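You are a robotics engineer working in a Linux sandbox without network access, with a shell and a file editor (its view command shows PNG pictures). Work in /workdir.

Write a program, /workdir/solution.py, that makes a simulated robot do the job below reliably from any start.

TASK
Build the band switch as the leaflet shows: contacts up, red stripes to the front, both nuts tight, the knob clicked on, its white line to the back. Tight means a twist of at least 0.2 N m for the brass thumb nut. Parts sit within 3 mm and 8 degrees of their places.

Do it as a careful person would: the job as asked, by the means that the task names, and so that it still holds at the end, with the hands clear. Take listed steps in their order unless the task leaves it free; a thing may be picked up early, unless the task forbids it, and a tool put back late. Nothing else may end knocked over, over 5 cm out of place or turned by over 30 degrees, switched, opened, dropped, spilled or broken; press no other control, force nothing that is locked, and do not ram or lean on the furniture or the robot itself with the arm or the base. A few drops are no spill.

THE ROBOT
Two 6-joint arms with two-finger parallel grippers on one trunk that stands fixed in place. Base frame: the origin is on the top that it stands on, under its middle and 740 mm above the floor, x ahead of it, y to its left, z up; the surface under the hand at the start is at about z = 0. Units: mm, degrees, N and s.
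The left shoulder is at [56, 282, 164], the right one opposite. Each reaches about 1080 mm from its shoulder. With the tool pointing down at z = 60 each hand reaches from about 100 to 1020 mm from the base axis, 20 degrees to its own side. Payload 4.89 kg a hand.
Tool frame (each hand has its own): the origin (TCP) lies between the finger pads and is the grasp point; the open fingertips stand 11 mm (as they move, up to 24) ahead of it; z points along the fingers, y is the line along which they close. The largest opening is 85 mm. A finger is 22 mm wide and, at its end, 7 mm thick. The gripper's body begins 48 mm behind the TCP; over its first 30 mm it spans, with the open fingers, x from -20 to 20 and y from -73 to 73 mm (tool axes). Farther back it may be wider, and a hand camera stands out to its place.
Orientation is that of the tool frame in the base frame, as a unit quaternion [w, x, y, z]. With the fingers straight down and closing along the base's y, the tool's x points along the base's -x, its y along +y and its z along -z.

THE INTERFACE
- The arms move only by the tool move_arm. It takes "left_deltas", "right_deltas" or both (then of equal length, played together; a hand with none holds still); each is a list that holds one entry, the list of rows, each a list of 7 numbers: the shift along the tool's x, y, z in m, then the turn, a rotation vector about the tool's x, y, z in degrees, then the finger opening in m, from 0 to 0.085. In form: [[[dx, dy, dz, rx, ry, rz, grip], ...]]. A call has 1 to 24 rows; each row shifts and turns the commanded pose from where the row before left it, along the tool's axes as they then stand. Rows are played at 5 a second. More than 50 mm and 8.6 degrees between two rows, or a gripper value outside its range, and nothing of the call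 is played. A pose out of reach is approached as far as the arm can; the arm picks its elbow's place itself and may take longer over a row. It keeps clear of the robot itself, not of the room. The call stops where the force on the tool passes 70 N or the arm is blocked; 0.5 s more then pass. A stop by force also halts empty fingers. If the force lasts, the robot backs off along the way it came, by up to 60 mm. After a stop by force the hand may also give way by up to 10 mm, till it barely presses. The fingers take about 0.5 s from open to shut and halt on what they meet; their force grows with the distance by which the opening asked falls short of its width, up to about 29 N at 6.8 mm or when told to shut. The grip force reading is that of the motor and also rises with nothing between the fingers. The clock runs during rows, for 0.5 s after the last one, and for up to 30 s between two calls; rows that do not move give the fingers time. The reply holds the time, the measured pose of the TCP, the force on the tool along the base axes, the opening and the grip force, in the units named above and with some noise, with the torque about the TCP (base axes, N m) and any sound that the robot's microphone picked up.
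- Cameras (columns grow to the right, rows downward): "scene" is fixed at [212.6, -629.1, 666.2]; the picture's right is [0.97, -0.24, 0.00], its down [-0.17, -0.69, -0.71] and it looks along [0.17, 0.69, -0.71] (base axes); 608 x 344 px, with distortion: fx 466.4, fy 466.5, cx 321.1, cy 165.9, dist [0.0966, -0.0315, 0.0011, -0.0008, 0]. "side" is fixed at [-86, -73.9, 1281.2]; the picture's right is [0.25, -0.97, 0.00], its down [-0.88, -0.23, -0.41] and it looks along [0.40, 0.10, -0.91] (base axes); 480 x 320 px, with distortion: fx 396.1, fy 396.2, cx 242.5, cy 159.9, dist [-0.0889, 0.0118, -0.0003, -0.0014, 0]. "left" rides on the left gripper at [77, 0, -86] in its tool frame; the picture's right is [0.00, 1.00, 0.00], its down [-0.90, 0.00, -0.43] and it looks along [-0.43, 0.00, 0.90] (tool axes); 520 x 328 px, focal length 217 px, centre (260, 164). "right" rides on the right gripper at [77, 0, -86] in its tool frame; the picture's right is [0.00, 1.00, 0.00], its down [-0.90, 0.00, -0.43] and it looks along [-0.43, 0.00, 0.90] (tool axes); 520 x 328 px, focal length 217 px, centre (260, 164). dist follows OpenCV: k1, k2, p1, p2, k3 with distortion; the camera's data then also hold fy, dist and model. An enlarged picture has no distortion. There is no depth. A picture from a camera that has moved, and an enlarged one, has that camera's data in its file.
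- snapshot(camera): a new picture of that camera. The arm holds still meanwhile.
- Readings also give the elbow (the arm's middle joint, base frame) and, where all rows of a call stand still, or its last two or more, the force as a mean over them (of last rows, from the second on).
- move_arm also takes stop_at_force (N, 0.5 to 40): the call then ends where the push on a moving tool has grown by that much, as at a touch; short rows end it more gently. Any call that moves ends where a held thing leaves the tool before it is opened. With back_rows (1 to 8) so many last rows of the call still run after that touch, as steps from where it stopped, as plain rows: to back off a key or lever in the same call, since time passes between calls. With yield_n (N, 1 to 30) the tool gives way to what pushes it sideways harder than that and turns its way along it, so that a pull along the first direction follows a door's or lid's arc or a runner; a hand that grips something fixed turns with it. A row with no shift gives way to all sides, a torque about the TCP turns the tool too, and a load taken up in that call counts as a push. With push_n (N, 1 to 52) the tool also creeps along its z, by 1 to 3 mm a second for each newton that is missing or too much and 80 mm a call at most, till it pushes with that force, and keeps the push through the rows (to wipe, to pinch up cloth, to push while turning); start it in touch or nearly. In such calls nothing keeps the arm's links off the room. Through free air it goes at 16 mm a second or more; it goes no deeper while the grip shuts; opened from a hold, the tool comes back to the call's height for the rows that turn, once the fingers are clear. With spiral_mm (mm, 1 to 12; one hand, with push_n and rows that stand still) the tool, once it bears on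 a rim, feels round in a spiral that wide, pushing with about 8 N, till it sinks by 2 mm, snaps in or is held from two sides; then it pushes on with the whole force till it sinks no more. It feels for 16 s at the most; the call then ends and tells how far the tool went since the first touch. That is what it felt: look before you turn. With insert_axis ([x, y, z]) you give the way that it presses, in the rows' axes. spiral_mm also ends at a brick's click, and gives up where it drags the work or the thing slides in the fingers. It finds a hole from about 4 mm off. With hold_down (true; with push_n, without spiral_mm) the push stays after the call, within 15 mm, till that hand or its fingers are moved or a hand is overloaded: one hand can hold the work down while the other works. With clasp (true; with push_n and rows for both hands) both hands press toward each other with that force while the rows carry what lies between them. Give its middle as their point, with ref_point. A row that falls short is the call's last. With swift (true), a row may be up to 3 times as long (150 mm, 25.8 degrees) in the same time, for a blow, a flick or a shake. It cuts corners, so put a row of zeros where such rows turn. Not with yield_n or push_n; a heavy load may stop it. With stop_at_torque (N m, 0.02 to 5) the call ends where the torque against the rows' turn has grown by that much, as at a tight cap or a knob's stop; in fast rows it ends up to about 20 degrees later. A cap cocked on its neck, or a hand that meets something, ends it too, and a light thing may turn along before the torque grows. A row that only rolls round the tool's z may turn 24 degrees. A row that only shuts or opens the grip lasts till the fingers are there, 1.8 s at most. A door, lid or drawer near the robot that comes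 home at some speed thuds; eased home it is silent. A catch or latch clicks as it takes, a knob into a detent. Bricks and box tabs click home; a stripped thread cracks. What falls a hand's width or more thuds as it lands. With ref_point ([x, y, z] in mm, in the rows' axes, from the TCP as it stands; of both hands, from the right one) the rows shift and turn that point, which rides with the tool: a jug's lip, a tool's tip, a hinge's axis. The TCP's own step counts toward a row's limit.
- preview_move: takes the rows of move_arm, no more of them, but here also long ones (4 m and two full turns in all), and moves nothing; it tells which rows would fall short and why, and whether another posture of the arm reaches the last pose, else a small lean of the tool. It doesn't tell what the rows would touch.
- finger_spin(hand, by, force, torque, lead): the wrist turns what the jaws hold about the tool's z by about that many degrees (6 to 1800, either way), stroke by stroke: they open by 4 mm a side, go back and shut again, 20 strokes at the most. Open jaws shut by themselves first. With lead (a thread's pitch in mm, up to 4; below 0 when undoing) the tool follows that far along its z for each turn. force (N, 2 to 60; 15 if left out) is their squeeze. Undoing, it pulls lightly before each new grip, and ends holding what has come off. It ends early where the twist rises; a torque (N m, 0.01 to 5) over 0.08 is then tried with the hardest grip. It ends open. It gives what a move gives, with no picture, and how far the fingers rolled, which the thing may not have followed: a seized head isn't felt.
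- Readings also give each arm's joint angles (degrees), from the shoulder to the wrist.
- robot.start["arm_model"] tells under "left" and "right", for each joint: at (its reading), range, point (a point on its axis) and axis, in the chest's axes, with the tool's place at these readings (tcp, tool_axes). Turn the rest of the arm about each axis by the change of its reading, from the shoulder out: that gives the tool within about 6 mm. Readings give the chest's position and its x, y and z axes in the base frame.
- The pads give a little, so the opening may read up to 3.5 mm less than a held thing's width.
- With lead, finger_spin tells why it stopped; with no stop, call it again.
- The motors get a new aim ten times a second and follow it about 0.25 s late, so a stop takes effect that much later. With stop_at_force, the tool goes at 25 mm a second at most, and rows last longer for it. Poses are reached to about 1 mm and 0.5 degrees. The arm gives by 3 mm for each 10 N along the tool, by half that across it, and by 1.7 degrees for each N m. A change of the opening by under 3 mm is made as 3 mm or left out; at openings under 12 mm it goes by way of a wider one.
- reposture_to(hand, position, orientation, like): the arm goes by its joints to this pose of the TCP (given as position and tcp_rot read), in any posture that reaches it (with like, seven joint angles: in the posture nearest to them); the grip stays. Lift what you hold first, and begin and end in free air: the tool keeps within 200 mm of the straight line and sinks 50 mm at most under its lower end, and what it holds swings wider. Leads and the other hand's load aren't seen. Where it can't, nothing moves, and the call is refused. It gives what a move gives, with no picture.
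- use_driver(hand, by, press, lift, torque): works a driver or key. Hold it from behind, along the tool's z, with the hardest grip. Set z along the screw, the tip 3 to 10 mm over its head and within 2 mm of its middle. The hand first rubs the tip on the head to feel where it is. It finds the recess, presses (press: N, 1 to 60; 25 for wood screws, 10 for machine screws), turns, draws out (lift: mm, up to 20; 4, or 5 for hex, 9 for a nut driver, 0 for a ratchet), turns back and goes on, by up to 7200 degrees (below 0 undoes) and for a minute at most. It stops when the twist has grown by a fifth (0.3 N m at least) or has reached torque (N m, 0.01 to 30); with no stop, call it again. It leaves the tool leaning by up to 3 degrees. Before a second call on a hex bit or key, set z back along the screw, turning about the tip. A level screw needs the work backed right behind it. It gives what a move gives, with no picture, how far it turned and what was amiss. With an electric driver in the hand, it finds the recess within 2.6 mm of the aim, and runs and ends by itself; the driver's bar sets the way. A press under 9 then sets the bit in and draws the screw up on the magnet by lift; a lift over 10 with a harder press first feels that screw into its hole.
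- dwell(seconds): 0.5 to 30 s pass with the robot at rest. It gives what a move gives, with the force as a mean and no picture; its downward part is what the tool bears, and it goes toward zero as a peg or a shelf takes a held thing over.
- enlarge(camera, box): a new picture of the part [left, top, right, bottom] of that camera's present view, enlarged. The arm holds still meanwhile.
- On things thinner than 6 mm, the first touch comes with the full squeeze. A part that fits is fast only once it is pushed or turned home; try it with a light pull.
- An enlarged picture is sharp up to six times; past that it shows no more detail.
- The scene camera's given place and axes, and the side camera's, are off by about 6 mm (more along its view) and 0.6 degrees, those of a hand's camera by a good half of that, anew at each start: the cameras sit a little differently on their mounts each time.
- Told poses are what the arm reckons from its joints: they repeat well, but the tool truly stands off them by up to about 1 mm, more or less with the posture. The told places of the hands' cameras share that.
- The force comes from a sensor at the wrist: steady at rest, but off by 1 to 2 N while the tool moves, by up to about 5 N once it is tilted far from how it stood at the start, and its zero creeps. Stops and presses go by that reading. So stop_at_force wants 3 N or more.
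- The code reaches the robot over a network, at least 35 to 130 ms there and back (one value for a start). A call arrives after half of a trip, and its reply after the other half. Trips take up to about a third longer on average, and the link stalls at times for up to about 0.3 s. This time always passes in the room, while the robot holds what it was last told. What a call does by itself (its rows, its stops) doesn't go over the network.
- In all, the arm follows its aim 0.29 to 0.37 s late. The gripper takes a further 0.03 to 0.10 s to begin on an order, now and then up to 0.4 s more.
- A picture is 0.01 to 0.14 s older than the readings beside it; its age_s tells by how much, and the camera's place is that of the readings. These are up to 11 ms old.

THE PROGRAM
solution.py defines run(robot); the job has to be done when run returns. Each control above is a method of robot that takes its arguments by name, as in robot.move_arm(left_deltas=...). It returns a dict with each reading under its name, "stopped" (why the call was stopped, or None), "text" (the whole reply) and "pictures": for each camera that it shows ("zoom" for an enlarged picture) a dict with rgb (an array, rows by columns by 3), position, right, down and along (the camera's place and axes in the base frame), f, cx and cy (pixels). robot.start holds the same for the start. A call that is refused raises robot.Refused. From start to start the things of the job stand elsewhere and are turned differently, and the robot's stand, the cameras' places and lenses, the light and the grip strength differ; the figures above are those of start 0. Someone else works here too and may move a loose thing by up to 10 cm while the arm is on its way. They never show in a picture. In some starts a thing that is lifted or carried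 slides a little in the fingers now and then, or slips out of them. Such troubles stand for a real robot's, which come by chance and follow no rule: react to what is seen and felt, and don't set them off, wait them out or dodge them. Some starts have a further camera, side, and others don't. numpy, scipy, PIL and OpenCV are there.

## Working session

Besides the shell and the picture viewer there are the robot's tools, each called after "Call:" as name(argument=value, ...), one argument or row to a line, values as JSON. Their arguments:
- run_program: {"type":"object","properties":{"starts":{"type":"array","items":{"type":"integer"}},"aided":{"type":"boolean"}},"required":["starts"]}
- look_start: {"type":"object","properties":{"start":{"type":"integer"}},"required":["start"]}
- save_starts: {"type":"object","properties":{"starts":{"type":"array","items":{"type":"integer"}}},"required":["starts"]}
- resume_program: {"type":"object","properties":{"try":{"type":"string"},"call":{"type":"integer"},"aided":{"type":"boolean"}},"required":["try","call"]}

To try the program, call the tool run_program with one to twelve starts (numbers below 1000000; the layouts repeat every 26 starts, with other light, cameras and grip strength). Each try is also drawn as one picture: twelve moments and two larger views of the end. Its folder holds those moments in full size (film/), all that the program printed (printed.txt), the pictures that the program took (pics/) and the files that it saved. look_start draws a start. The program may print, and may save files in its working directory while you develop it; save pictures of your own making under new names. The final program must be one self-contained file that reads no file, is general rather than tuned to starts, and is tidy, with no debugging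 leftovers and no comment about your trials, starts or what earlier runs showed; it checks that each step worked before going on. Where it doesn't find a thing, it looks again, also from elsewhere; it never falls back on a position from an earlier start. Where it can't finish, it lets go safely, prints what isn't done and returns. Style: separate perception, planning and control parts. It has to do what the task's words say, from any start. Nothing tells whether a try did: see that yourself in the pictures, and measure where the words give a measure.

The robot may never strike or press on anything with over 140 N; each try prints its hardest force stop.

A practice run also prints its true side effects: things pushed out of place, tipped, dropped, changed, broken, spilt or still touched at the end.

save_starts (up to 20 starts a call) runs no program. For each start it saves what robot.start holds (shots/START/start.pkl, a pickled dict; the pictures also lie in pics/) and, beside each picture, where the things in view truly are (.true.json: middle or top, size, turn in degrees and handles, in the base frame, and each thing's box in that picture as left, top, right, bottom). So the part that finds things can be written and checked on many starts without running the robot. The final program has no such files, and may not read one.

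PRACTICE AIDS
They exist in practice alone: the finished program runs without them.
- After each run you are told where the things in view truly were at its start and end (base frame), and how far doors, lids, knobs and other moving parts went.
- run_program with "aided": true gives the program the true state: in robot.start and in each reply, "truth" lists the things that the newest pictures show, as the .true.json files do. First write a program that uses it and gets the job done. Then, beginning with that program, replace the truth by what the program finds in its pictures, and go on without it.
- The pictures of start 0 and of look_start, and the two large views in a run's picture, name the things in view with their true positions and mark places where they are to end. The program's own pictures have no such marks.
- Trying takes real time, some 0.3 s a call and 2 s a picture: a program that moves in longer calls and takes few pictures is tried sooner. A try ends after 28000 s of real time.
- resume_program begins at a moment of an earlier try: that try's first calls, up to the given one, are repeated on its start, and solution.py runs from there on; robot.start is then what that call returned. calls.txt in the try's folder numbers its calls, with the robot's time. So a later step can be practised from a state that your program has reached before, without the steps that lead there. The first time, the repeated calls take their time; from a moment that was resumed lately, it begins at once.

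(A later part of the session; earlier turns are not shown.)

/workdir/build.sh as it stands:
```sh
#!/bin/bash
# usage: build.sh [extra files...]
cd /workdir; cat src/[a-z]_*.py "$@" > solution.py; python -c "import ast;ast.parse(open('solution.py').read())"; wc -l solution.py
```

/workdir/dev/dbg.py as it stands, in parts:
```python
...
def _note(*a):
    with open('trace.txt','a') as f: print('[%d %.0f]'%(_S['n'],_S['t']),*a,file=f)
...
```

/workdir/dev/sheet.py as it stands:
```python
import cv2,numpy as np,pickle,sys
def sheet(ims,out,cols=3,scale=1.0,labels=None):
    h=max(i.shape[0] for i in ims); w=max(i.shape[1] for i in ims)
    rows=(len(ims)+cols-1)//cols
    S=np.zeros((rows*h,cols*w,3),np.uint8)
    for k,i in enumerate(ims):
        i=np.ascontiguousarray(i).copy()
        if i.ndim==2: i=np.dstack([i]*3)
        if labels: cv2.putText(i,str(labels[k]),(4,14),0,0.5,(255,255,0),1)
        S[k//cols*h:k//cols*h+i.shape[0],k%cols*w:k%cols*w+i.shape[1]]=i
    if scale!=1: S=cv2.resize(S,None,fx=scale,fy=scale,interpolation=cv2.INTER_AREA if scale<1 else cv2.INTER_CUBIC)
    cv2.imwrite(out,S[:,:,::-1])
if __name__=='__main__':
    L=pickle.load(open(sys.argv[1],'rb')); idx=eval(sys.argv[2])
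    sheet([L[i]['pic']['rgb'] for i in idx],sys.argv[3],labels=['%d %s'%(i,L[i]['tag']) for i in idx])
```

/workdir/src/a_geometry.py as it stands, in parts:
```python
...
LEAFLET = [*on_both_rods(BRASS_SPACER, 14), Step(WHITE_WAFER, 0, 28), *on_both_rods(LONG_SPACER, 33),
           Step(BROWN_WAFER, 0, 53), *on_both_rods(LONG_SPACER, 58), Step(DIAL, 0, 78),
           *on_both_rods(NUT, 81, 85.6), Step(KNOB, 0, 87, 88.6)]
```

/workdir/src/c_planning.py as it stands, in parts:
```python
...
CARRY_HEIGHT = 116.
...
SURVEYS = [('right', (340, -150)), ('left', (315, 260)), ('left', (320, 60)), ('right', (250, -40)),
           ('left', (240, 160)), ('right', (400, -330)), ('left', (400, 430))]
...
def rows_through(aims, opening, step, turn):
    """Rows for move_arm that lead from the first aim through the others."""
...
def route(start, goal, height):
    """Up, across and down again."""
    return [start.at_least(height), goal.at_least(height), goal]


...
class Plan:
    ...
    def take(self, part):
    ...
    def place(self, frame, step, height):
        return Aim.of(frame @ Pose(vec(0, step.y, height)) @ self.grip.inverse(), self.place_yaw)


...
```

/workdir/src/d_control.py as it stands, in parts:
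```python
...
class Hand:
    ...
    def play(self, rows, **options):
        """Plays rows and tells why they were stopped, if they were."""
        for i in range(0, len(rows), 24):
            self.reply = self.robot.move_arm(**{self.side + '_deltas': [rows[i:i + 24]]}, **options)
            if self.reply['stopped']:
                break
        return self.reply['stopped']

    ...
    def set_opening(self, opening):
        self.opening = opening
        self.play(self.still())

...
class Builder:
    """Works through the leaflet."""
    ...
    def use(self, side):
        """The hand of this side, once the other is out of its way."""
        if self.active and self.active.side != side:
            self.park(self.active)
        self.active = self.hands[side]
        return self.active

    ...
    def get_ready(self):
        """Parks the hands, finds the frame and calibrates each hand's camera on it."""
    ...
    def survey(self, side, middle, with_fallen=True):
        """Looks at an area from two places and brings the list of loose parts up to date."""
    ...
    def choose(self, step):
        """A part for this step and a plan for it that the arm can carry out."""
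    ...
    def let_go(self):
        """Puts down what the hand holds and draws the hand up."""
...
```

Call:
run_program(
  starts=[300,301,302,303,304,305,306,307,308,309,310,311],
  aided=false,
)

```text
start 300: the program ran to its end; ended at 877 s after 362 calls; force stops 0; side effects: none; picture: runs/032_start300/film.png
truly, at the start (base frame, mm): white wafer middle [267.0, 228.0, 21.0], turned -84.0 degrees; brown wafer middle [179.0, 219.0, 21.0], turned -84.0 degrees; blue dial plate middle [354.0, 237.0, 20.0], turned -84.0 degrees; long white spacer middle [448.0, -144.0, 18.0], turned -84.0 degrees; short brass spacer middle [453.0, -194.0, 15.0], turned -84.0 degrees; long white spacer middle [459.0, -244.0, 18.0], turned -84.0 degrees; long white spacer middle [393.0, -150.0, 18.0], turned -84.0 degrees; short brass spacer middle [399.0, -200.0, 15.0], turned -84.0 degrees; long white spacer middle [404.0, -250.0, 18.0], turned -84.0 degrees; brass thumb nut middle [192.0, -69.0, 7.0], turned -53.0 degrees; brass thumb nut middle [291.0, -135.0, 7.0], turned -121.0 degrees; pointer knob middle [265.0, -247.0, 11.0], turned -94.0 degrees; leaflet middle [627.0, 52.0, 133.0], turned -91.0 degrees; peg board middle [426.0, -197.0, 9.0], turned -84.0 degrees; switch frame middle [300.0, 50.0, 55.0], turned -90.0 degrees; wafer rest middle [267.0, 228.0, 9.0], turned -84.0 degrees
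truly, at the end (base frame, mm): white wafer middle [300.0, 50.0, 30.0], turned -90.0 degrees; brown wafer middle [300.0, 51.0, 55.0], turned -90.0 degrees; blue dial plate middle [300.0, 51.0, 79.0], turned -90.0 degrees; long white spacer middle [300.0, 90.0, 43.0], turned -83.0 degrees; short brass spacer middle [300.0, 10.0, 21.0], turned -84.0 degrees; long white spacer middle [300.0, 10.0, 43.0], turned -83.0 degrees; long white spacer middle [300.0, 90.0, 68.0], turned -83.0 degrees; short brass spacer middle [300.0, 90.0, 21.0], turned -83.0 degrees; long white spacer middle [300.0, 10.0, 68.0], turned -82.0 degrees; brass thumb nut middle [300.0, 10.0, 87.0], turned -135.0 degrees; brass thumb nut middle [300.0, 90.0, 87.0], turned -163.0 degrees; pointer knob middle [300.0, 50.0, 98.0], turned -90.0 degrees; peg board middle [426.0, -197.0, 9.0], turned -84.0 degrees
The band switch is built.

start 301: the program ran to its end; ended at 906 s after 355 calls; force stops 0; side effects: none; picture: runs/032_start301/film.png
truly, at the start (base frame, mm): white wafer middle [256.0, 299.0, 21.0], turned -102.0 degrees; brown wafer middle [170.0, 317.0, 21.0], turned -102.0 degrees; blue dial plate middle [342.0, 281.0, 20.0], turned -102.0 degrees; long white spacer middle [441.0, -112.0, 18.0], turned -84.0 degrees; short brass spacer middle [446.0, -162.0, 15.0], turned -84.0 degrees; long white spacer middle [452.0, -212.0, 18.0], turned -84.0 degrees; long white spacer middle [386.0, -118.0, 18.0], turned -84.0 degrees; short brass spacer middle [392.0, -168.0, 15.0], turned -84.0 degrees; long white spacer middle [397.0, -218.0, 18.0], turned -84.0 degrees; brass thumb nut middle [297.0, -89.0, 7.0], turned -61.0 degrees; brass thumb nut middle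 [393.0, -36.0, 7.0], turned -94.0 degrees; pointer knob middle [258.0, -193.0, 11.0], turned -101.0 degrees; leaflet middle [626.0, 42.0, 133.0], turned -89.0 degrees; peg board middle [419.0, -165.0, 9.0], turned -84.0 degrees; wafer rest middle [256.0, 299.0, 9.0], turned -102.0 degrees; switch frame middle [300.0, 50.0, 55.0], turned -90.0 degrees
truly, at the end (base frame, mm): white wafer middle [300.0, 51.0, 30.0], turned -89.0 degrees; brown wafer middle [300.0, 51.0, 55.0], turned -89.0 degrees; blue dial plate middle [300.0, 50.0, 79.0], turned -91.0 degrees; long white spacer middle [300.0, 90.0, 43.0], turned -51.0 degrees; short brass spacer middle [301.0, 10.0, 21.0], turned -80.0 degrees; long white spacer middle [301.0, 10.0, 43.0], turned -82.0 degrees; long white spacer middle [300.0, 90.0, 68.0], turned -67.0 degrees; short brass spacer middle [300.0, 90.0, 21.0], turned -82.0 degrees; long white spacer middle [300.0, 10.0, 68.0], turned -83.0 degrees; brass thumb nut middle [300.0, 90.0, 87.0], turned -30.0 degrees; brass thumb nut middle [301.0, 10.0, 87.0], turned 22.0 degrees; pointer knob middle [300.0, 50.0, 98.0], turned -90.0 degrees; peg board middle [419.0, -165.0, 9.0], turned -84.0 degrees
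The band switch is built.

start 302: the program ran to its end; ended at 892 s after 359 calls; force stops 0; side effects: none; picture: runs/032_start302/film.png
truly, at the start (base frame, mm): white wafer middle [277.0, 241.0, 21.0], turned -95.0 degrees; brown wafer middle [189.0, 249.0, 21.0], turned -95.0 degrees; blue dial plate middle [364.0, 233.0, 20.0], turned -95.0 degrees; long white spacer middle [492.0, -72.0, 18.0], turned -88.0 degrees; short brass spacer middle [494.0, -122.0, 15.0], turned -88.0 degrees; long white spacer middle [496.0, -172.0, 18.0], turned -88.0 degrees; long white spacer middle [437.0, -74.0, 18.0], turned -88.0 degrees; short brass spacer middle [439.0, -124.0, 15.0], turned -88.0 degrees; long white spacer middle [441.0, -174.0, 18.0], turned -88.0 degrees; brass thumb nut middle [197.0, -101.0, 7.0], turned -90.0 degrees; brass thumb nut middle [181.0, -41.0, 7.0], turned -57.0 degrees; pointer knob middle [225.0, -151.0, 11.0], turned -67.0 degrees; leaflet middle [634.0, 50.0, 133.0], turned -90.0 degrees; peg board middle [466.0, -123.0, 9.0], turned -88.0 degrees; switch part carton middle [670.0, 520.0, 35.0], turned -85.0 degrees; wafer rest middle [277.0, 241.0, 9.0], turned -95.0 degrees
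truly, at the end (base frame, mm): white wafer middle [300.0, 50.0, 30.0], turned -90.0 degrees; brown wafer middle [300.0, 50.0, 55.0], turned -90.0 degrees; blue dial plate middle [300.0, 50.0, 79.0], turned -90.0 degrees; long white spacer middle [301.0, 10.0, 68.0], turned -43.0 degrees; short brass spacer middle [300.0, 89.0, 21.0], turned -177.0 degrees; long white spacer middle [300.0, 89.0, 68.0], turned -150.0 degrees; long white spacer middle [301.0, 10.0, 43.0], turned -87.0 degrees; short brass spacer middle [300.0, 10.0, 21.0], turned -88.0 degrees; long white spacer middle [300.0, 89.0, 43.0], turned -88.0 degrees; brass thumb nut middle [300.0, 90.0, 87.0], turned -157.0 degrees; brass thumb nut middle [301.0, 10.0, 87.0], turned -120.0 degrees; pointer knob middle [300.0, 50.0, 98.0], turned -90.0 degrees; peg board middle [466.0, -123.0, 9.0], turned -88.0 degrees
The band switch is built.

start 303: the program ran to its end; ended at 861 s after 353 calls; force stops 0; side effects: none; picture: runs/032_start303/film.png
truly, at the start (base frame, mm): white wafer middle [320.0, 285.0, 21.0], turned -98.0 degrees; brown wafer middle [233.0, 298.0, 21.0], turned -98.0 degrees; blue dial plate middle [407.0, 272.0, 20.0], turned -98.0 degrees; long white spacer middle [447.0, -89.0, 18.0], turned -94.0 degrees; short brass spacer middle [444.0, -138.0, 15.0], turned -94.0 degrees; long white spacer middle [441.0, -188.0, 18.0], turned -94.0 degrees; long white spacer middle [392.0, -85.0, 18.0], turned -94.0 degrees; short brass spacer middle [389.0, -135.0, 15.0], turned -94.0 degrees; long white spacer middle [386.0, -185.0, 18.0], turned -94.0 degrees; brass thumb nut middle [430.0, 24.0, 7.0], turned -94.0 degrees; brass thumb nut middle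 [297.0, -133.0, 7.0], turned -120.0 degrees; pointer knob middle [314.0, -224.0, 11.0], turned -104.0 degrees; leaflet middle [624.0, 59.0, 133.0], turned -90.0 degrees; switch part carton middle [670.0, 520.0, 35.0], turned -85.0 degrees; peg board middle [417.0, -137.0, 9.0], turned -94.0 degrees; wafer rest middle [320.0, 285.0, 9.0], turned -98.0 degrees
truly, at the end (base frame, mm): white wafer middle [300.0, 50.0, 30.0], turned -90.0 degrees; brown wafer middle [300.0, 50.0, 55.0], turned -90.0 degrees; blue dial plate middle [301.0, 50.0, 79.0], turned -90.0 degrees; long white spacer middle [300.0, 10.0, 43.0], turned -94.0 degrees; short brass spacer middle [300.0, 10.0, 21.0], turned -93.0 degrees; long white spacer middle [301.0, 90.0, 43.0], turned -94.0 degrees; long white spacer middle [301.0, 10.0, 68.0], turned -95.0 degrees; short brass spacer middle [300.0, 89.0, 21.0], turned -94.0 degrees; long white spacer middle [300.0, 90.0, 68.0], turned -94.0 degrees; brass thumb nut middle [301.0, 10.0, 87.0], turned -144.0 degrees; brass thumb nut middle [300.0, 90.0, 87.0], turned -123.0 degrees; pointer knob middle [300.0, 50.0, 98.0], turned -90.0 degrees; peg board middle [416.0, -137.0, 9.0], turned -94.0 degrees
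The band switch is built.

start 304: the program ran to its end; ended at 904 s after 371 calls; force stops 0; side effects: none; picture: runs/032_start304/film.png
truly, at the start (base frame, mm): white wafer middle [321.0, 265.0, 21.0], turned -84.0 degrees; brown wafer middle [234.0, 256.0, 21.0], turned -84.0 degrees; blue dial plate middle [409.0, 273.0, 20.0], turned -84.0 degrees; long white spacer middle [489.0, -138.0, 18.0], turned -106.0 degrees; short brass spacer middle [475.0, -186.0, 15.0], turned -106.0 degrees; long white spacer middle [461.0, -234.0, 18.0], turned -106.0 degrees; long white spacer middle [437.0, -123.0, 18.0], turned -106.0 degrees; short brass spacer middle [422.0, -171.0, 15.0], turned -106.0 degrees; long white spacer middle [408.0, -219.0, 18.0], turned -106.0 degrees; brass thumb nut middle [274.0, -98.0, 7.0], turned -74.0 degrees; brass thumb nut middle [388.0, -24.0, 7.0], turned -122.0 degrees; pointer knob middle [278.0, -233.0, 11.0], turned -126.0 degrees; leaflet middle [634.0, 50.0, 133.0], turned -90.0 degrees; peg board middle [449.0, -179.0, 9.0], turned -106.0 degrees; wafer rest middle [321.0, 265.0, 9.0], turned -84.0 degrees; switch frame middle [300.0, 50.0, 55.0], turned -90.0 degrees
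truly, at the end (base frame, mm): white wafer middle [300.0, 50.0, 30.0], turned -90.0 degrees; brown wafer middle [300.0, 49.0, 55.0], turned -89.0 degrees; blue dial plate middle [300.0, 50.0, 79.0], turned -90.0 degrees; long white spacer middle [299.0, 90.0, 68.0], turned -136.0 degrees; short brass spacer middle [300.0, 10.0, 21.0], turned -110.0 degrees; long white spacer middle [300.0, 10.0, 43.0], turned -107.0 degrees; long white spacer middle [300.0, 10.0, 68.0], turned -107.0 degrees; short brass spacer middle [299.0, 90.0, 21.0], turned -110.0 degrees; long white spacer middle [300.0, 89.0, 43.0], turned -111.0 degrees; brass thumb nut middle [300.0, 90.0, 87.0], turned -128.0 degrees; brass thumb nut middle [300.0, 10.0, 87.0], turned -172.0 degrees; pointer knob middle [300.0, 50.0, 98.0], turned -90.0 degrees; peg board middle [449.0, -179.0, 9.0], turned -106.0 degrees
Looking again: the thumb nut is no longer where it was.
The band switch is built.

start 305: the program ran to its end; ended at 886 s after 358 calls; force stops 0; side effects: none; picture: runs/032_start305/film.png
truly, at the start (base frame, mm): white wafer middle [279.0, 207.0, 21.0], turned -69.0 degrees; brown wafer middle [196.0, 176.0, 21.0], turned -69.0 degrees; blue dial plate middle [361.0, 239.0, 20.0], turned -69.0 degrees; long white spacer middle [449.0, -80.0, 18.0], turned -97.0 degrees; short brass spacer middle [443.0, -130.0, 15.0], turned -97.0 degrees; long white spacer middle [437.0, -179.0, 18.0], turned -97.0 degrees; long white spacer middle [394.0, -73.0, 18.0], turned -97.0 degrees; short brass spacer middle [388.0, -123.0, 15.0], turned -97.0 degrees; long white spacer middle [382.0, -173.0, 18.0], turned -97.0 degrees; brass thumb nut middle [433.0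, -13.0, 7.0], turned -55.0 degrees; brass thumb nut middle [318.0, -181.0, 7.0], turned -98.0 degrees; pointer knob middle [393.0, -255.0, 11.0], turned -53.0 degrees; leaflet middle [634.0, 0.0, 133.0], turned -90.0 degrees; peg board middle [416.0, -126.0, 9.0], turned -97.0 degrees; wafer rest middle [279.0, 207.0, 9.0], turned -69.0 degrees; switch part carton middle [670.0, 470.0, 35.0], turned -85.0 degrees
truly, at the end (base frame, mm): white wafer middle [301.0, 0.0, 30.0], turned -89.0 degrees; brown wafer middle [301.0, 0.0, 55.0], turned -90.0 degrees; blue dial plate middle [301.0, 0.0, 79.0], turned -90.0 degrees; long white spacer middle [301.0, 39.0, 43.0], turned -99.0 degrees; short brass spacer middle [300.0, -40.0, 21.0], turned -98.0 degrees; long white spacer middle [301.0, -40.0, 68.0], turned -98.0 degrees; long white spacer middle [301.0, -40.0, 43.0], turned -98.0 degrees; short brass spacer middle [300.0, 40.0, 21.0], turned -80.0 degrees; long white spacer middle [300.0, 39.0, 68.0], turned -81.0 degrees; brass thumb nut middle [301.0, -40.0, 87.0], turned -106.0 degrees; brass thumb nut middle [300.0, 40.0, 87.0], turned -104.0 degrees; pointer knob middle [300.0, 0.0, 98.0], turned -90.0 degrees; peg board middle [416.0, -126.0, 9.0], turned -97.0 degrees
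The band switch is built.

start 306: the program ran to its end; ended at 884 s after 373 calls; force stops 0; side effects: none; picture: runs/032_start306/film.png
truly, at the start (base frame, mm): white wafer middle [301.0, 287.0, 21.0], turned -60.0 degrees; brown wafer middle [225.0, 243.0, 21.0], turned -60.0 degrees; blue dial plate middle [377.0, 331.0, 20.0], turned -60.0 degrees; long white spacer middle [440.0, -115.0, 18.0], turned -70.0 degrees; short brass spacer middle [457.0, -162.0, 15.0], turned -70.0 degrees; long white spacer middle [474.0, -209.0, 18.0], turned -70.0 degrees; long white spacer middle [389.0, -134.0, 18.0], turned -70.0 degrees; short brass spacer middle [406.0, -181.0, 15.0], turned -70.0 degrees; long white spacer middle [422.0, -228.0, 18.0], turned -70.0 degrees; brass thumb nut middle [423.0, 42.0, 7.0], turned -92.0 degrees; brass thumb nut middle [312.0, -137.0, 7.0], turned -80.0 degrees; pointer knob middle [251.0, -131.0, 11.0], turned -97.0 degrees; leaflet middle [629.0, 52.0, 133.0], turned -90.0 degrees; peg board middle [431.0, -172.0, 9.0], turned -70.0 degrees; switch part carton middle [670.0, 520.0, 35.0], turned -85.0 degrees; wafer rest middle [301.0, 287.0, 9.0], turned -60.0 degrees
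truly, at the end (base frame, mm): white wafer middle [300.0, 49.0, 30.0], turned -90.0 degrees; brown wafer middle [301.0, 49.0, 55.0], turned -90.0 degrees; blue dial plate middle [301.0, 50.0, 79.0], turned -90.0 degrees; long white spacer middle [300.0, 89.0, 43.0], turned -69.0 degrees; short brass spacer middle [301.0, 89.0, 21.0], turned -69.0 degrees; long white spacer middle [301.0, 10.0, 43.0], turned -70.0 degrees; long white spacer middle [300.0, 89.0, 68.0], turned -69.0 degrees; short brass spacer middle [301.0, 9.0, 21.0], turned -68.0 degrees; long white spacer middle [301.0, 10.0, 68.0], turned -69.0 degrees; brass thumb nut middle [301.0, 10.0, 87.0], turned -141.0 degrees; brass thumb nut middle [300.0, 90.0, 87.0], turned -121.0 degrees; pointer knob middle [300.0, 50.0, 98.0], turned -90.0 degrees; peg board middle [431.0, -172.0, 9.0], turned -70.0 degrees
Looking again: the thumb nut is no longer where it was.
The band switch is built.

start 307: the program ran to its end; ended at 516 s after 375 calls; force stops 0; side effects: none; picture: runs/032_start307/film.png
truly, at the start (base frame, mm): white wafer middle [366.0, 256.0, 21.0], turned -112.0 degrees; brown wafer middle [284.0, 289.0, 21.0], turned -112.0 degrees; blue dial plate middle [448.0, 224.0, 20.0], turned -112.0 degrees; long white spacer middle [462.0, -81.0, 18.0], turned -98.0 degrees; short brass spacer middle [455.0, -131.0, 15.0], turned -98.0 degrees; long white spacer middle [448.0, -180.0, 18.0], turned -98.0 degrees; long white spacer middle [408.0, -74.0, 18.0], turned -98.0 degrees; short brass spacer middle [401.0, -123.0, 15.0], turned -98.0 degrees; long white spacer middle [394.0, -173.0, 18.0], turned -98.0 degrees; brass thumb nut middle [251.0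, -121.0, 7.0], turned -108.0 degrees; brass thumb nut middle [300.0, -103.0, 7.0], turned -82.0 degrees; pointer knob middle [194.0, -223.0, 11.0], turned -56.0 degrees; leaflet middle [625.0, 52.0, 133.0], turned -89.0 degrees; peg board middle [428.0, -127.0, 9.0], turned -98.0 degrees; wafer rest middle [366.0, 256.0, 9.0], turned -112.0 degrees; switch frame middle [300.0, 50.0, 55.0], turned -90.0 degrees
truly, at the end (base frame, mm): white wafer middle [300.0, 49.0, 30.0], turned -90.0 degrees; brown wafer middle [301.0, 49.0, 55.0], turned -90.0 degrees; blue dial plate middle [399.0, 170.0, 12.0], turned -105.0 degrees; long white spacer middle [300.0, 9.0, 43.0], turned -113.0 degrees; short brass spacer middle [300.0, 10.0, 21.0], turned -99.0 degrees; long white spacer middle [300.0, 89.0, 43.0], turned -100.0 degrees; long white spacer middle [300.0, 89.0, 68.0], turned -99.0 degrees; short brass spacer middle [300.0, 89.0, 21.0], turned -99.0 degrees; long white spacer middle [300.0, 9.0, 68.0], turned -99.0 degrees; brass thumb nut middle [251.0, -121.0, 7.0], turned -108.0 degrees; brass thumb nut middle [300.0, -103.0, 7.0], turned -82.0 degrees; pointer knob middle [194.0, -223.0, 11.0], turned -56.0 degrees; peg board middle [428.0, -127.0, 9.0], turned -98.0 degrees
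Looking again: the left hand did not arrive (stopped in row 8 (left hand): the held thing left the tool; the commanded pose is now the measured one).
Looking again: the dial plate is no longer where it was.
Looking again: the dial plate is no longer where it was.
Looking again: the dial plate is no longer where it was.
Looking again: the dial plate is no longer where it was.
Looking again: the dial plate is no longer where it was.
Looking again: the dial plate is no longer where it was.
Looking again: the dial plate is no longer where it was.
Stopped: the dial plate could not be set in. Not done: dial plate, thumb nut on the right rod, thumb nut on the left rod, knob.

start 308: the program ran to its end; ended at 901 s after 363 calls; force stops 0; side effects: none; picture: runs/032_start308/film.png
truly, at the start (base frame, mm): white wafer middle [306.0, 308.0, 21.0], turned -87.0 degrees; brown wafer middle [218.0, 304.0, 21.0], turned -87.0 degrees; blue dial plate middle [393.0, 312.0, 20.0], turned -87.0 degrees; long white spacer middle [443.0, -94.0, 18.0], turned -92.0 degrees; short brass spacer middle [441.0, -144.0, 15.0], turned -92.0 degrees; long white spacer middle [440.0, -194.0, 18.0], turned -92.0 degrees; long white spacer middle [388.0, -92.0, 18.0], turned -92.0 degrees; short brass spacer middle [386.0, -142.0, 15.0], turned -92.0 degrees; long white spacer middle [385.0, -192.0, 18.0], turned -92.0 degrees; brass thumb nut middle [387.0, 24.0, 7.0], turned -80.0 degrees; brass thumb nut middle [198.0, -140.0, 7.0], turned -100.0 degrees; pointer knob middle [204.0, -83.0, 11.0], turned -81.0 degrees; peg board middle [414.0, -143.0, 9.0], turned -92.0 degrees; leaflet middle [629.0, 50.0, 133.0], turned -90.0 degrees; wafer rest middle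 [306.0, 308.0, 9.0], turned -87.0 degrees; switch part carton middle [670.0, 520.0, 35.0], turned -85.0 degrees
truly, at the end (base frame, mm): white wafer middle [300.0, 50.0, 30.0], turned -90.0 degrees; brown wafer middle [300.0, 50.0, 55.0], turned -90.0 degrees; blue dial plate middle [301.0, 51.0, 79.0], turned -90.0 degrees; long white spacer middle [300.0, 11.0, 68.0], turned -93.0 degrees; short brass spacer middle [300.0, 11.0, 21.0], turned -95.0 degrees; long white spacer middle [300.0, 11.0, 43.0], turned -92.0 degrees; long white spacer middle [301.0, 90.0, 68.0], turned -93.0 degrees; short brass spacer middle [300.0, 90.0, 21.0], turned -92.0 degrees; long white spacer middle [300.0, 90.0, 43.0], turned -92.0 degrees; brass thumb nut middle [300.0, 90.0, 87.0], turned 54.0 degrees; brass thumb nut middle [300.0, 10.0, 87.0], turned 179.0 degrees; pointer knob middle [300.0, 50.0, 98.0], turned -90.0 degrees; peg board middle [414.0, -143.0, 9.0], turned -92.0 degrees
The band switch is built.

start 309: the program ran to its end; ended at 903 s after 363 calls; force stops 0; side effects: none; picture: runs/032_start309/film.png
truly, at the start (base frame, mm): white wafer middle [274.0, 248.0, 21.0], turned -68.0 degrees; brown wafer middle [192.0, 216.0, 21.0], turned -68.0 degrees; blue dial plate middle [356.0, 281.0, 20.0], turned -68.0 degrees; long white spacer middle [430.0, -138.0, 18.0], turned -72.0 degrees; short brass spacer middle [446.0, -185.0, 15.0], turned -72.0 degrees; long white spacer middle [461.0, -232.0, 18.0], turned -72.0 degrees; long white spacer middle [378.0, -155.0, 18.0], turned -72.0 degrees; short brass spacer middle [393.0, -202.0, 15.0], turned -72.0 degrees; long white spacer middle [409.0, -250.0, 18.0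], turned -72.0 degrees; brass thumb nut middle [218.0, 36.0, 7.0], turned -79.0 degrees; brass thumb nut middle [210.0, -36.0, 7.0], turned -57.0 degrees; pointer knob middle [232.0, -154.0, 11.0], turned -97.0 degrees; leaflet middle [626.0, 40.0, 133.0], turned -90.0 degrees; peg board middle [419.0, -194.0, 9.0], turned -72.0 degrees; switch part carton middle [670.0, 520.0, 35.0], turned -85.0 degrees; wafer rest middle [274.0, 248.0, 9.0], turned -68.0 degrees
truly, at the end (base frame, mm): white wafer middle [300.0, 49.0, 30.0], turned -90.0 degrees; brown wafer middle [301.0, 50.0, 55.0], turned -90.0 degrees; blue dial plate middle [300.0, 50.0, 79.0], turned -90.0 degrees; long white spacer middle [300.0, 89.0, 43.0], turned -69.0 degrees; short brass spacer middle [301.0, 10.0, 21.0], turned -69.0 degrees; long white spacer middle [300.0, 10.0, 43.0], turned -70.0 degrees; long white spacer middle [300.0, 90.0, 68.0], turned -71.0 degrees; short brass spacer middle [300.0, 89.0, 21.0], turned -67.0 degrees; long white spacer middle [300.0, 10.0, 68.0], turned -70.0 degrees; brass thumb nut middle [300.0, 90.0, 87.0], turned 160.0 degrees; brass thumb nut middle [301.0, 10.0, 87.0], turned -107.0 degrees; pointer knob middle [300.0, 50.0, 98.0], turned -90.0 degrees; peg board middle [419.0, -194.0, 9.0], turned -71.0 degrees
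The band switch is built.

start 310: the program ran to its end; ended at 884 s after 374 calls; force stops 0; side effects: none; picture: runs/032_start310/film.png
truly, at the start (base frame, mm): white wafer middle [292.0, 269.0, 21.0], turned -111.0 degrees; brown wafer middle [210.0, 301.0, 21.0], turned -111.0 degrees; blue dial plate middle [374.0, 237.0, 20.0], turned -111.0 degrees; long white spacer middle [434.0, -108.0, 18.0], turned -93.0 degrees; short brass spacer middle [431.0, -158.0, 15.0], turned -93.0 degrees; long white spacer middle [429.0, -208.0, 18.0], turned -93.0 degrees; long white spacer middle [379.0, -106.0, 18.0], turned -93.0 degrees; long white spacer middle [374.0, -206.0, 18.0], turned -93.0 degrees; brass thumb nut middle [240.0, -129.0, 7.0], turned -65.0 degrees; brass thumb nut middle [181.0, -97.0, 7.0], turned -118.0 degrees; pointer knob middle [242.0, -242.0, 11.0], turned -92.0 degrees; leaflet middle [625.0, 38.0, 133.0], turned -91.0 degrees; peg board middle [404.0, -157.0, 9.0], turned -93.0 degrees; switch part carton middle [670.0, 520.0, 35.0], turned -85.0 degrees; wafer rest middle [292.0, 269.0, 9.0], turned -111.0 degrees; switch frame middle [300.0, 50.0, 55.0], turned -90.0 degrees
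truly, at the end (base frame, mm): white wafer middle [300.0, 50.0, 30.0], turned -89.0 degrees; brown wafer middle [300.0, 51.0, 55.0], turned -90.0 degrees; blue dial plate middle [300.0, 51.0, 79.0], turned -90.0 degrees; long white spacer middle [300.0, 90.0, 43.0], turned -93.0 degrees; short brass spacer middle [300.0, 90.0, 21.0], turned -96.0 degrees; long white spacer middle [300.0, 10.0, 43.0], turned -126.0 degrees; long white spacer middle [301.0, 11.0, 68.0], turned -93.0 degrees; short brass spacer middle [300.0, 10.0, 21.0], turned -93.0 degrees; long white spacer middle [300.0, 90.0, 68.0], turned -129.0 degrees; brass thumb nut middle [300.0, 90.0, 87.0], turned -129.0 degrees; brass thumb nut middle [300.0, 10.0, 87.0], turned 162.0 degrees; pointer knob middle [300.0, 50.0, 98.0], turned -90.0 degrees; peg board middle [406.0, -157.0, 9.0], turned -92.0 degrees
The band switch is built.

start 311: the program ran to its end; ended at 904 s after 357 calls; force stops 0; side effects: none; picture: runs/032_start311/film.png
truly, at the start (base frame, mm): white wafer middle [322.0, 297.0, 21.0], turned -77.0 degrees; brown wafer middle [236.0, 277.0, 21.0], turned -77.0 degrees; blue dial plate middle [407.0, 317.0, 20.0], turned -77.0 degrees; long white spacer middle [462.0, -166.0, 18.0], turned -112.0 degrees; short brass spacer middle [443.0, -212.0, 15.0], turned -112.0 degrees; long white spacer middle [425.0, -258.0, 18.0], turned -112.0 degrees; long white spacer middle [411.0, -145.0, 18.0], turned -112.0 degrees; short brass spacer middle [393.0, -191.0, 15.0], turned -112.0 degrees; long white spacer middle [374.0, -238.0, 18.0], turned -112.0 degrees; brass thumb nut middle [266.0, -89.0, 7.0], turned -54.0 degrees; brass thumb nut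 middle [240.0, -138.0, 7.0], turned -90.0 degrees; pointer knob middle [296.0, -196.0, 11.0], turned -56.0 degrees; leaflet middle [627.0, 74.0, 133.0], turned -90.0 degrees; peg board middle [418.0, -202.0, 9.0], turned -112.0 degrees; switch part carton middle [670.0, 520.0, 35.0], turned -85.0 degrees; wafer rest middle [322.0, 297.0, 9.0], turned -77.0 degrees
truly, at the end (base frame, mm): white wafer middle [300.0, 49.0, 30.0], turned -90.0 degrees; brown wafer middle [300.0, 50.0, 55.0], turned -90.0 degrees; blue dial plate middle [300.0, 50.0, 79.0], turned -90.0 degrees; long white spacer middle [300.0, 10.0, 43.0], turned -112.0 degrees; short brass spacer middle [300.0, 10.0, 21.0], turned -112.0 degrees; long white spacer middle [300.0, 10.0, 68.0], turned -112.0 degrees; long white spacer middle [300.0, 89.0, 43.0], turned -112.0 degrees; short brass spacer middle [300.0, 90.0, 21.0], turned -112.0 degrees; long white spacer middle [300.0, 89.0, 68.0], turned -112.0 degrees; brass thumb nut middle [300.0, 10.0, 87.0], turned -106.0 degrees; brass thumb nut middle [300.0, 90.0, 87.0], turned -143.0 degrees; pointer knob middle [300.0, 50.0, 98.0], turned -90.0 degrees; peg board middle [418.0, -202.0, 9.0], turned -112.0 degrees
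The band switch is built.
```

View /workdir/runs/032_start307/film.png

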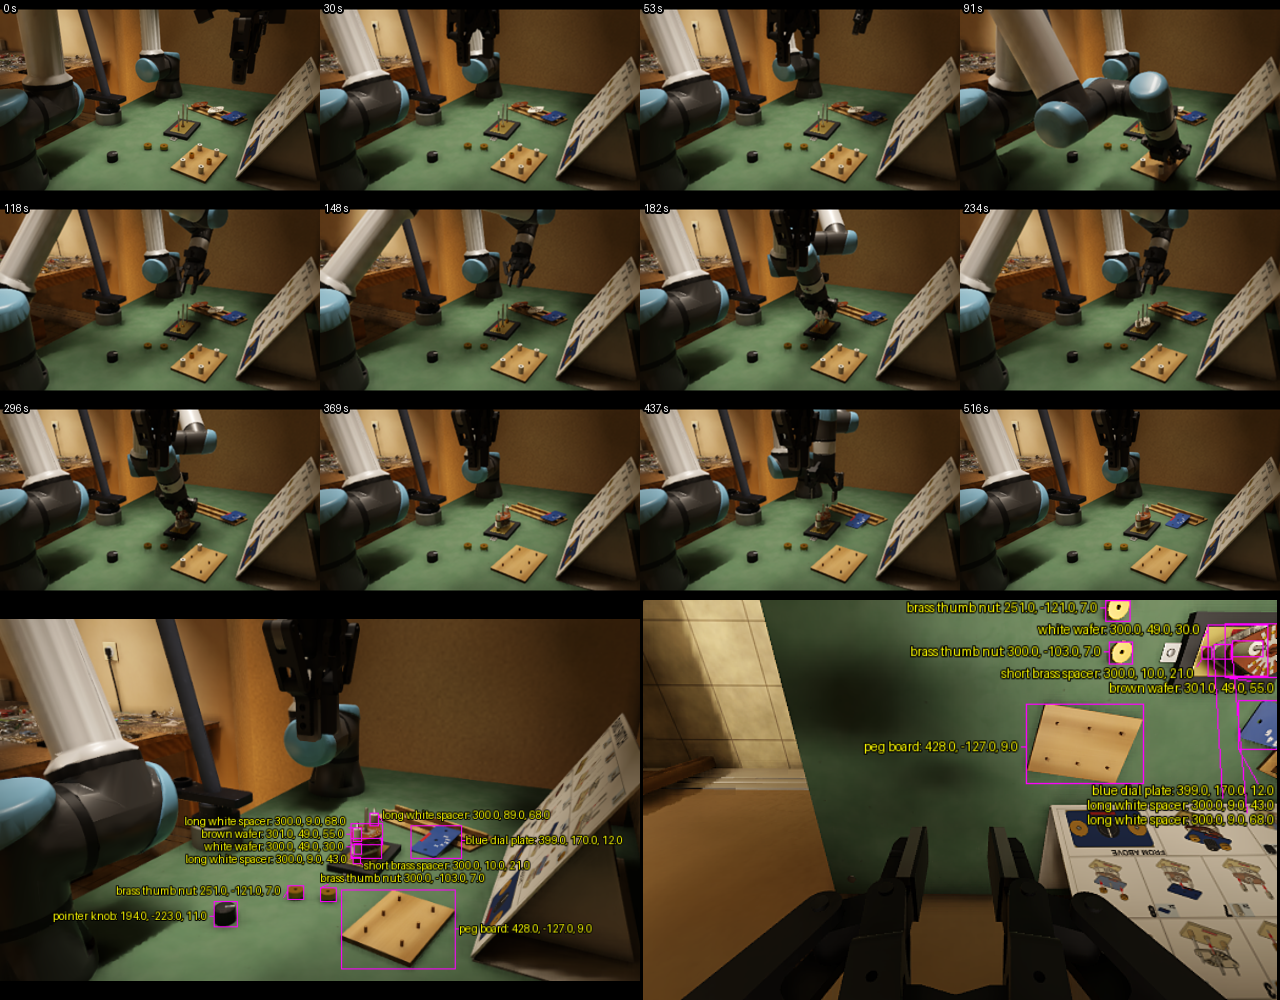

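```bash
cd /workdir; ls runs/032_start307 runs/032_start307/pics | tail -60; tail -130 runs/032_start307/calls.txt | cut -c1-160 | head -70
```

```text
361_zoom.json
361_zoom.png
362_zoom.json
362_zoom.png
363_zoom.json
363_zoom.png
364_zoom.json
364_zoom.png
367_zoom.json
367_zoom.png
368_zoom.json
368_zoom.png
369_zoom.json
369_zoom.png
370_zoom.json
370_zoom.png
373_zoom.json
373_zoom.png
375_zoom.json
375_zoom.png
379_zoom.json
379_zoom.png
380_zoom.json
380_zoom.png
381_zoom.json
381_zoom.png
382_zoom.json
382_zoom.png
385_zoom.json
385_zoom.png
386_zoom.json
386_zoom.png
387_zoom.json
387_zoom.png
388_zoom.json
388_zoom.png
392_zoom.json
392_zoom.png
394_zoom.json
394_zoom.png
398_zoom.json
398_zoom.png
399_zoom.json
399_zoom.png
400_zoom.json
400_zoom.png
401_zoom.json
401_zoom.png
404_zoom.json
404_zoom.png
405_zoom.json
405_zoom.png
406_zoom.json
406_zoom.png
407_zoom.json
407_zoom.png
410_zoom.json
410_zoom.png
412_zoom.json
412_zoom.png
246 383.1 s move_arm
247 385.2 s move_arm
248 386.4 s move_arm
249 386.4 s preview_move
250 390.9 s move_arm
251 391.0 s enlarge
252 391.0 s enlarge
253 391.1 s enlarge
254 391.1 s enlarge
255 391.2 s preview_move
256 393.3 s move_arm
257 393.4 s enlarge
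258 393.4 s enlarge
259 393.4 s enlarge
260 393.5 s enlarge
261 396.5 s preview_move
262 400.9 s move_arm
263 400.9 s enlarge
264 403.5 s move_arm
265 403.5 s enlarge
266 405.1 s move_arm
267 405.1 s preview_move
268 409.1 s move_arm
269 409.2 s enlarge
270 409.2 s enlarge
271 409.3 s enlarge
272 409.3 s enlarge
273 409.4 s preview_move
274 411.5 s move_arm
275 411.6 s enlarge
276 411.6 s enlarge
277 411.6 s enlarge
278 411.7 s enlarge
279 414.8 s preview_move
280 418.8 s move_arm
281 418.8 s enlarge
282 421.4 s move_arm
283 421.4 s enlarge
284 423.0 s move_arm
285 423.1 s preview_move
286 427.4 s move_arm
287 427.4 s enlarge
288 427.5 s enlarge
289 427.5 s enlarge
290 427.6 s enlarge
291 427.6 s preview_move
292 429.8 s move_arm
293 429.8 s enlarge
294 429.9 s enlarge
295 429.9 s enlarge
296 429.9 s enlarge
297 432.9 s preview_move
298 436.9 s move_arm
299 436.9 s enlarge
300 439.4 s move_arm
301 439.5 s enlarge
302 441.1 s move_arm
303 441.1 s preview_move
304 444.7 s move_arm
305 444.7 s enlarge
306 444.7 s enlarge
307 444.8 s enlarge
308 444.8 s enlarge
309 444.9 s preview_move
310 447.0 s move_arm
311 447.1 s enlarge
312 447.1 s enlarge
313 447.2 s enlarge
314 447.2 s enlarge
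315 450.2 s preview_move
```

```bash
cd /workdir; cat dev/dbg.py; echo ------; cat dev/x_drop.py; echo ------; cat dev/dv.py; echo -----; cat dev/tr.sh; ls runs | grep -E '^030'; tail -n 5 runs/030*/printed.txt | cut -c1-200 | head -90
```

```text
# ---- debug wrapper
import pickle as _pk, traceback as _tb
_S={'robot':None,'truth':None,'tag':'','n':0,'t':0}
def _note(*a):
    with open('trace.txt','a') as f: print('[%d %.0f]'%(_S['n'],_S['t']),*a,file=f)
def _log(**k):
    with open('log.pkl','ab') as f: _pk.dump(k,f)
np.set_printoptions(suppress=True,linewidth=200,precision=2)
class _R:
    def __init__(s,r): s._r=r; s.start=r.start; s.Refused=r.Refused
    def __getattr__(s,n):
        f=getattr(s._r,n)
        def g(**k):
            r=f(**k); _S['n']+=1; _S['t']=r.get('time',_S['t'])
            if 'truth' in r: _S['truth']=r['truth']
            if n in('move_arm','finger_spin','dwell'):
                sd=k.get('hand') or ('left' if 'left_deltas' in k else 'right')
                o={a:b for a,b in k.items() if 'deltas' not in a}
                if o or r['stopped'] or r.get('heard'):
                    _note('   ',n,sd,o,'p',r[sd+'_position'],'F',r[sd+'_contact_force'],'T',r[sd+'_ft_torque'],'gap',r[sd+'_finger_gap'],r[sd+'_gripper_force'],'STOP' if r['stopped'] else '',r['stopped'] or '',r.get('heard',''),r.get('fingers rolled',''))
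            if n=='preview_move' and 'short' in r['text']: _note('    preview',r['text'][:150].replace('\n',' '))
            return r
        return g
_vi=View.__init__
def _vinit(s,picture,tcp,mount,mat=None):
    _vi(s,picture,tcp,mount,mat); _S['v']=_S.get('v',-1)+1; s.id=_S['v']
    pic=dict(picture); pic['rgb']=cv2.imencode('.png',pic['rgb'])[1]
    _log(what='view',id=s.id,pic=pic,tcp=tcp,mount=(mount.p,mount.R),mat=mat,truth=_S['truth'],tag=_S['tag'],n=_S['n'])
View.__init__=_vinit
def _ser(x):
    if isinstance(x,View): return ('view',x.id)
    if isinstance(x,Pose): return ('pose',x.p,x.R)
    if isinstance(x,Kind): return ('kind',x.name)
    if isinstance(x,Step): return ('step',[y is x for y in LEAFLET].index(True))
    if isinstance(x,Part): return ('part',x.kind.name,x.pose.p,x.pose.R,x.quality)
    if isinstance(x,(list,tuple,set)): return [_ser(i) for i in x]
    return x
def _show(x):
    if isinstance(x,View): return 'v%d'%x.id
    if isinstance(x,Pose): return '%s yaw %.1f tilt %.1f'%(x.p,x.yaw,x.tilt)
    if isinstance(x,Kind): return x.name
    if isinstance(x,Part): return '<%s %s q%.2f>'%(x.kind.name,_show(x.pose),x.quality)
    if isinstance(x,Plan): return '<%s take %.0f place %.0f cost %.1f lean %.0f>'%(x.side,x.take_yaw,x.place_yaw,x.cost,np.degrees(np.arccos(-x.grip.R[2,2])))
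    if isinstance(x,Hand): return x.side
    if isinstance(x,(list,tuple)): return '('+', '.join(_show(i) for i in x)+')'
    if isinstance(x,float): return '%.2f'%x
    if isinstance(x,(Builder,set)): return ''
    return str(x)
def _wrapf(name):
    f=globals()[name]
    def g(*a,**k):
        r=f(*a,**k); _log(what=name,args=_ser(a),res=_ser(r),n=_S['n'])
        if name=='held_pose':
            v=a[0]; e,m=v.tool@a[2],v.tool@r[0]
            _note('  held',_show(v),a[1].name,'shift',m.p-e.p,'turn',Rotation.from_matrix(m.R@e.R.T).as_rotvec(degrees=True),'q %.2f'%r[1])
        elif name=='look_closely': _note('  close',_show(a[0]),_show(r),r and r.pose.p-a[1].pose.p)
        elif name=='track_frame': _note('  track',_show(a[0]),r and r.p-a[1].p,r and '%.2f'%(r.yaw-a[1].yaw))
        elif name=='sits_at': _note('  sits',_show(a[0]),a[2],a[3],r)
        else: _note(' ',name,_show(a[0]),_show(r))
        return r
    globals()[name]=g
for _n in ('calibrate','find_frame','find_parts','look_closely','held_pose','track_frame','sits_at'): _wrapf(_n)
def _wrapm(name,show=False):
    f=Builder.__dict__[name]
    def g(s,*a,**k):
        _S['tag']=name+' '+(s.todo[0].kind.name if s.todo else '')
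        if name=='do': _note('DO',a[0])
        try: r=f.__get__(s)(*a,**k)
        except Trouble as e: _note('  TROUBLE in',name,e); raise
        if show: _note('  ',name,_show(r))
        return r
    setattr(Builder,name,g)
for _n in ('do','take','line_up','survey','sight_posts','let_go','put_down'): _wrapm(_n)
for _n in ('choose','lower','tighten','press_home'): _wrapm(_n,True)
_run=run
def run(robot):
    try: _run(_R(robot))
    except Exception: print(_tb.format_exc()[-1200:]); _note(_tb.format_exc())
------

DROP_P={'spacer':.15,'other':.2}; DROP_HIGH=1.
_tk=Builder.take
def _take(self,hand,plan,part):
    _tk(self,hand,plan,part)
    if not hasattr(self,'rng'): self.rng=np.random.default_rng(int(abs(self.robot.start['pictures']['scene']['rgb'].sum()))); self.dropped=set()
    k=len(self.todo)
    if k in self.dropped or part.kind.upright: return
    self.dropped.add(k)
    if self.rng.random()<DROP_P['spacer' if 'spacer' in part.kind.name else 'other']:
        h=self.rng.uniform(0,30)
        if self.rng.random()<DROP_HIGH:
            a=hand.aim.at_least(140); hand.move(a); hand.move(Aim(a.p+(self.frame.p-a.p)*(1,1,0)*self.rng.uniform(0,.7),a.angles)); h=-1
        else: hand.shift(h*UP)
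        hand.set_opening(part.kind.width+5); hand.play(hand.still(3)); hand.set_opening(0)
        _note('DROPPED',part.kind.name,'%.0f'%h); print('DROPPED',part.kind.name,'%.0f'%h)
        raise Trouble('dropped')
Builder.take=_take
------
import sys,glob,pickle,json,time
sys.path.insert(0,'dev')
from sheet import sheet
for f in sorted(glob.glob('src/[a-z]_*.py')): exec(compile(open(f).read(),f,'exec'))
np.set_printoptions(suppress=True,linewidth=200,precision=2)
def loadlog(f):
    out=[]
    with open(f,'rb') as h:
        while 1:
            try: o=pickle.load(h); out+=o if isinstance(o,list) else [o]
            except EOFError: return out
def mk(l,mount=CAMERA_MOUNT): return View(l['pic'],np.array(l['last'][l['side']+'_position']),mount)
def draw(v,*sets):
    im=v.rgb.copy()
    for P in sets:
        for u in v.project(P):
            if np.abs(u).max()<5000: cv2.circle(im,(int(u[0]*16-8),int(u[1]*16-8)),14,(255,0,255),-1,cv2.LINE_AA,4)
    return im
def over(v,pose,kind): return pose.at(kind.edges(pose.inverse().at(v.camera.p))[:,:3])
def ortho(v,pose,hx,hy,res,z):
    X,Y=np.meshgrid(np.arange(-hx,hx+1e-6,res),np.arange(-hy,hy+1e-6,res))
    uv=(v.project(pose.at(np.stack([X,Y,0*X+z],-1)))-.5).astype(np.float32)
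    return cv2.remap(v.rgb,uv[...,0],uv[...,1],cv2.INTER_CUBIC)
KINDS={k.name:k for k in (BRASS_SPACER,LONG_SPACER,WHITE_WAFER,BROWN_WAFER,DIAL,NUT,KNOB,FRAME,*FALLEN.values())}
TN={'dial plate':'blue dial plate','thumb nut':'brass thumb nut','knob':'pointer knob'}
class Run:
    def __init__(s,d):
        s.d=d; s.L=loadlog(d+'/log.pkl'); s.V={l['id']:l for l in s.L if l['what']=='view'}
    def view(s,i):
        l=s.V[i]; pic=dict(l['pic']); pic['rgb']=cv2.imdecode(pic['rgb'],1)
        v=View(pic,l['tcp'],Pose(*l['mount']),l['mat']); v.id=i; v.truth=l['truth']; v.tag=l['tag']; return v
    def de(s,x):
        if isinstance(x,tuple):
            if x[0]=='view': return s.view(x[1])
            if x[0]=='pose': return Pose(x[1],x[2])
            if x[0]=='step': return LEAFLET[x[1]]
            if x[0]=='kind': return KINDS[x[1]]
            if x[0]=='part': return Part(KINDS[x[1]],Pose(x[2],x[3]),x[4])
        if isinstance(x,list): return [s.de(i) for i in x]
        return x
    def calls(s,name): 
        for l in s.L:
            if l['what']==name: yield s.de(l['args']),s.de(l['res'])
def start_truth(n):
    T={}
    for f in glob.glob('shots/%d/pics/*.true.json'%(n%26)):
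        j=json.load(open(f)); j=j['things'] if isinstance(j,dict) else j
        for t in j: T[t['name'],tuple(t['centre'])]=t
    return list(T.values())
def runs(pat): return sorted(glob.glob('runs/'+pat),key=lambda d:(d[:8],int(d.split('start')[1])))
-----
#!/bin/bash
# compact trace
sed -e "s/move_arm //; s/{'stop_at_force': \([0-9]*\)}/sf\1/; s/STOP the push on the tool[^[]*/STOP /; s/ T \[[^]]*\]//; s/  */ /g; s/\[ /[/g" runs/$1/trace.txt | grep -v "find_parts\|calibrate\|find_frame" | cut -c1-${2:-170}
030_start212
030_start213
030_start214
030_start215
030_start216
030_start217
==> runs/030_start212/printed.txt <==
Looking again: no dial plate was found.
Looking again: no dial plate was found.
Looking again: no dial plate was found.
Looking again: no dial plate was found.
Stopped: the dial plate could not be set in. Not done: dial plate, thumb nut on the right rod, thumb nut on the left rod, knob.

==> runs/030_start213/printed.txt <==
Looking again: no white wafer was found.
Looking again: the white wafer is out of reach.
Looking again: no white wafer was found.
Looking again: no white wafer was found.
Stopped: the white wafer could not be set in. Not done: white wafer, long white spacer on the right rod, long white spacer on the left rod, brown wafer, long white spacer on the right rod, long white 

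==> runs/030_start214/printed.txt <==
Looking again: the brown wafer is out of reach.
Looking again: the brown wafer is out of reach.
Looking again: the brown wafer is out of reach.
Looking again: the brown wafer is out of reach.
Stopped: the brown wafer could not be set in. Not done: brown wafer, long white spacer on the right rod, long white spacer on the left rod, dial plate, thumb nut on the right rod, thumb nut on the lef

==> runs/030_start215/printed.txt <==
DROPPED short brass spacer -1
Looking again: dropped.
The band switch is built.

==> runs/030_start216/printed.txt <==
DROPPED thumb nut -1
Looking again: dropped.
Looking again: the thumb nut is not in the fingers.
Looking again: the right hand did not arrive (stopped in row 1 (right hand): the held thing left the tool; the commanded pose is now the measured one).
The band switch is built.

==> runs/030_start217/printed.txt <==
DROPPED short brass spacer -1
Looking again: dropped.
DROPPED short brass spacer -1
Looking again: dropped.
The band switch is built.
```

View /workdir/runs/032_start307/pics/410_zoom.png

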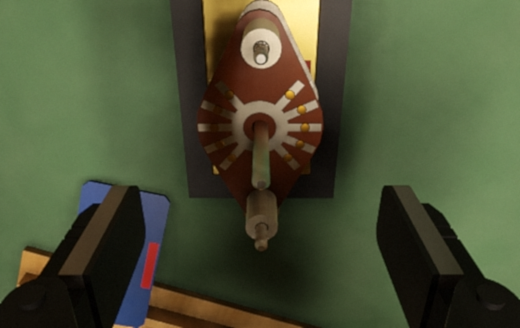

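```bash
cd /workdir; cat > dev/x_fall.py <<'E'

# ---- dev: drop each plate somewhere on its way, then survey
def _drop_on_way(self,hand,plan,step,share):
    a=hand.aim; goal=plan.place(hand.frame,step,step.post_top+10); h=plan.place(hand.frame,step,CARRY_HEIGHT).p[2]
    rows=rows_through([a,*route(a,goal,h)],0,40.,8.)
    k=int(round(2+share*(len(rows)-2)))
    hand.play(rows[:k]) if k<=0 else None
    w=(step.kind.width+4)/1000
    hand.play(rows[:k]+[r[:6]+[w] for r in rows[k:k+2]]+[[0.]*6+[w]]*3)
    hand.set_opening(0); self.held=None
    _note('DROPPED',step.kind.name,k,len(rows)); print('DROPPED',step.kind.name,k,'of',len(rows))
def _build(self):
    rng=np.random.default_rng(int(abs(self.robot.start['pictures']['scene']['rgb'].sum())))
    self.get_ready()
    self.survey(*SURVEYS[1],with_fallen=False)
    steps=[s for s in LEAFLET if s.kind.flat]
    self.todo=steps
    for step in [steps[i] for i in rng.permutation(3)]:
        try:
            self.loose=[p for p in self.loose if p.kind.flat]
            plan,part=self.choose(step); hand=self.use(plan.side); self.take(hand,plan,part)
            _drop_on_way(self,hand,plan,step,rng.uniform(0,.85))
            self.let_go()
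            keep=list(self.loose); self.survey(*SURVEYS[1]); self.loose=keep
        except Trouble as e: print(e); self.let_go()
Builder.build=_build
E
./build.sh dev/dbg.py dev/x_fall.py; python - <<'E'
import json,glob
f=glob.glob('/workdir/shots/0/pics/*scene.true.json')[0]
j=json.load(open(f)); j=j['things'] if isinstance(j,dict) else j
for t in j:
    if 'wafer' in t['name'] or 'peg' in t['name']: print(t)
E
```

```text
1310 solution.py
{'name': 'white wafer', 'centre': [337.0, 236.0, 21.0], 'size': [100.0, 56.0, 5.0], 'yaw': -72.0, 'tilt': 0, 'foot_top_z': [18.0, 23.0], 'box': [271, 86, 297, 110]}
{'name': 'brown wafer', 'centre': [253.0, 209.0, 21.0], 'size': [100.0, 56.0, 5.0], 'yaw': -72.0, 'tilt': 0, 'foot_top_z': [18.0, 23.0], 'box': [236, 97, 261, 124]}
{'name': 'peg board', 'centre': [414.0, -180.0, 9.0], 'size': [150.0, 104.0, 17.0], 'yaw': -74.0, 'tilt': 0, 'foot_top_z': [0.0, 17.0], 'box': [325, 199, 424, 288]}
{'name': 'wafer rest', 'centre': [337.0, 236.0, 9.0], 'size': [90.0, 250.0, 18.0], 'yaw': -72.0, 'tilt': 0, 'foot_top_z': [0.0, 18.0], 'box': [226, 77, 340, 134]}
```

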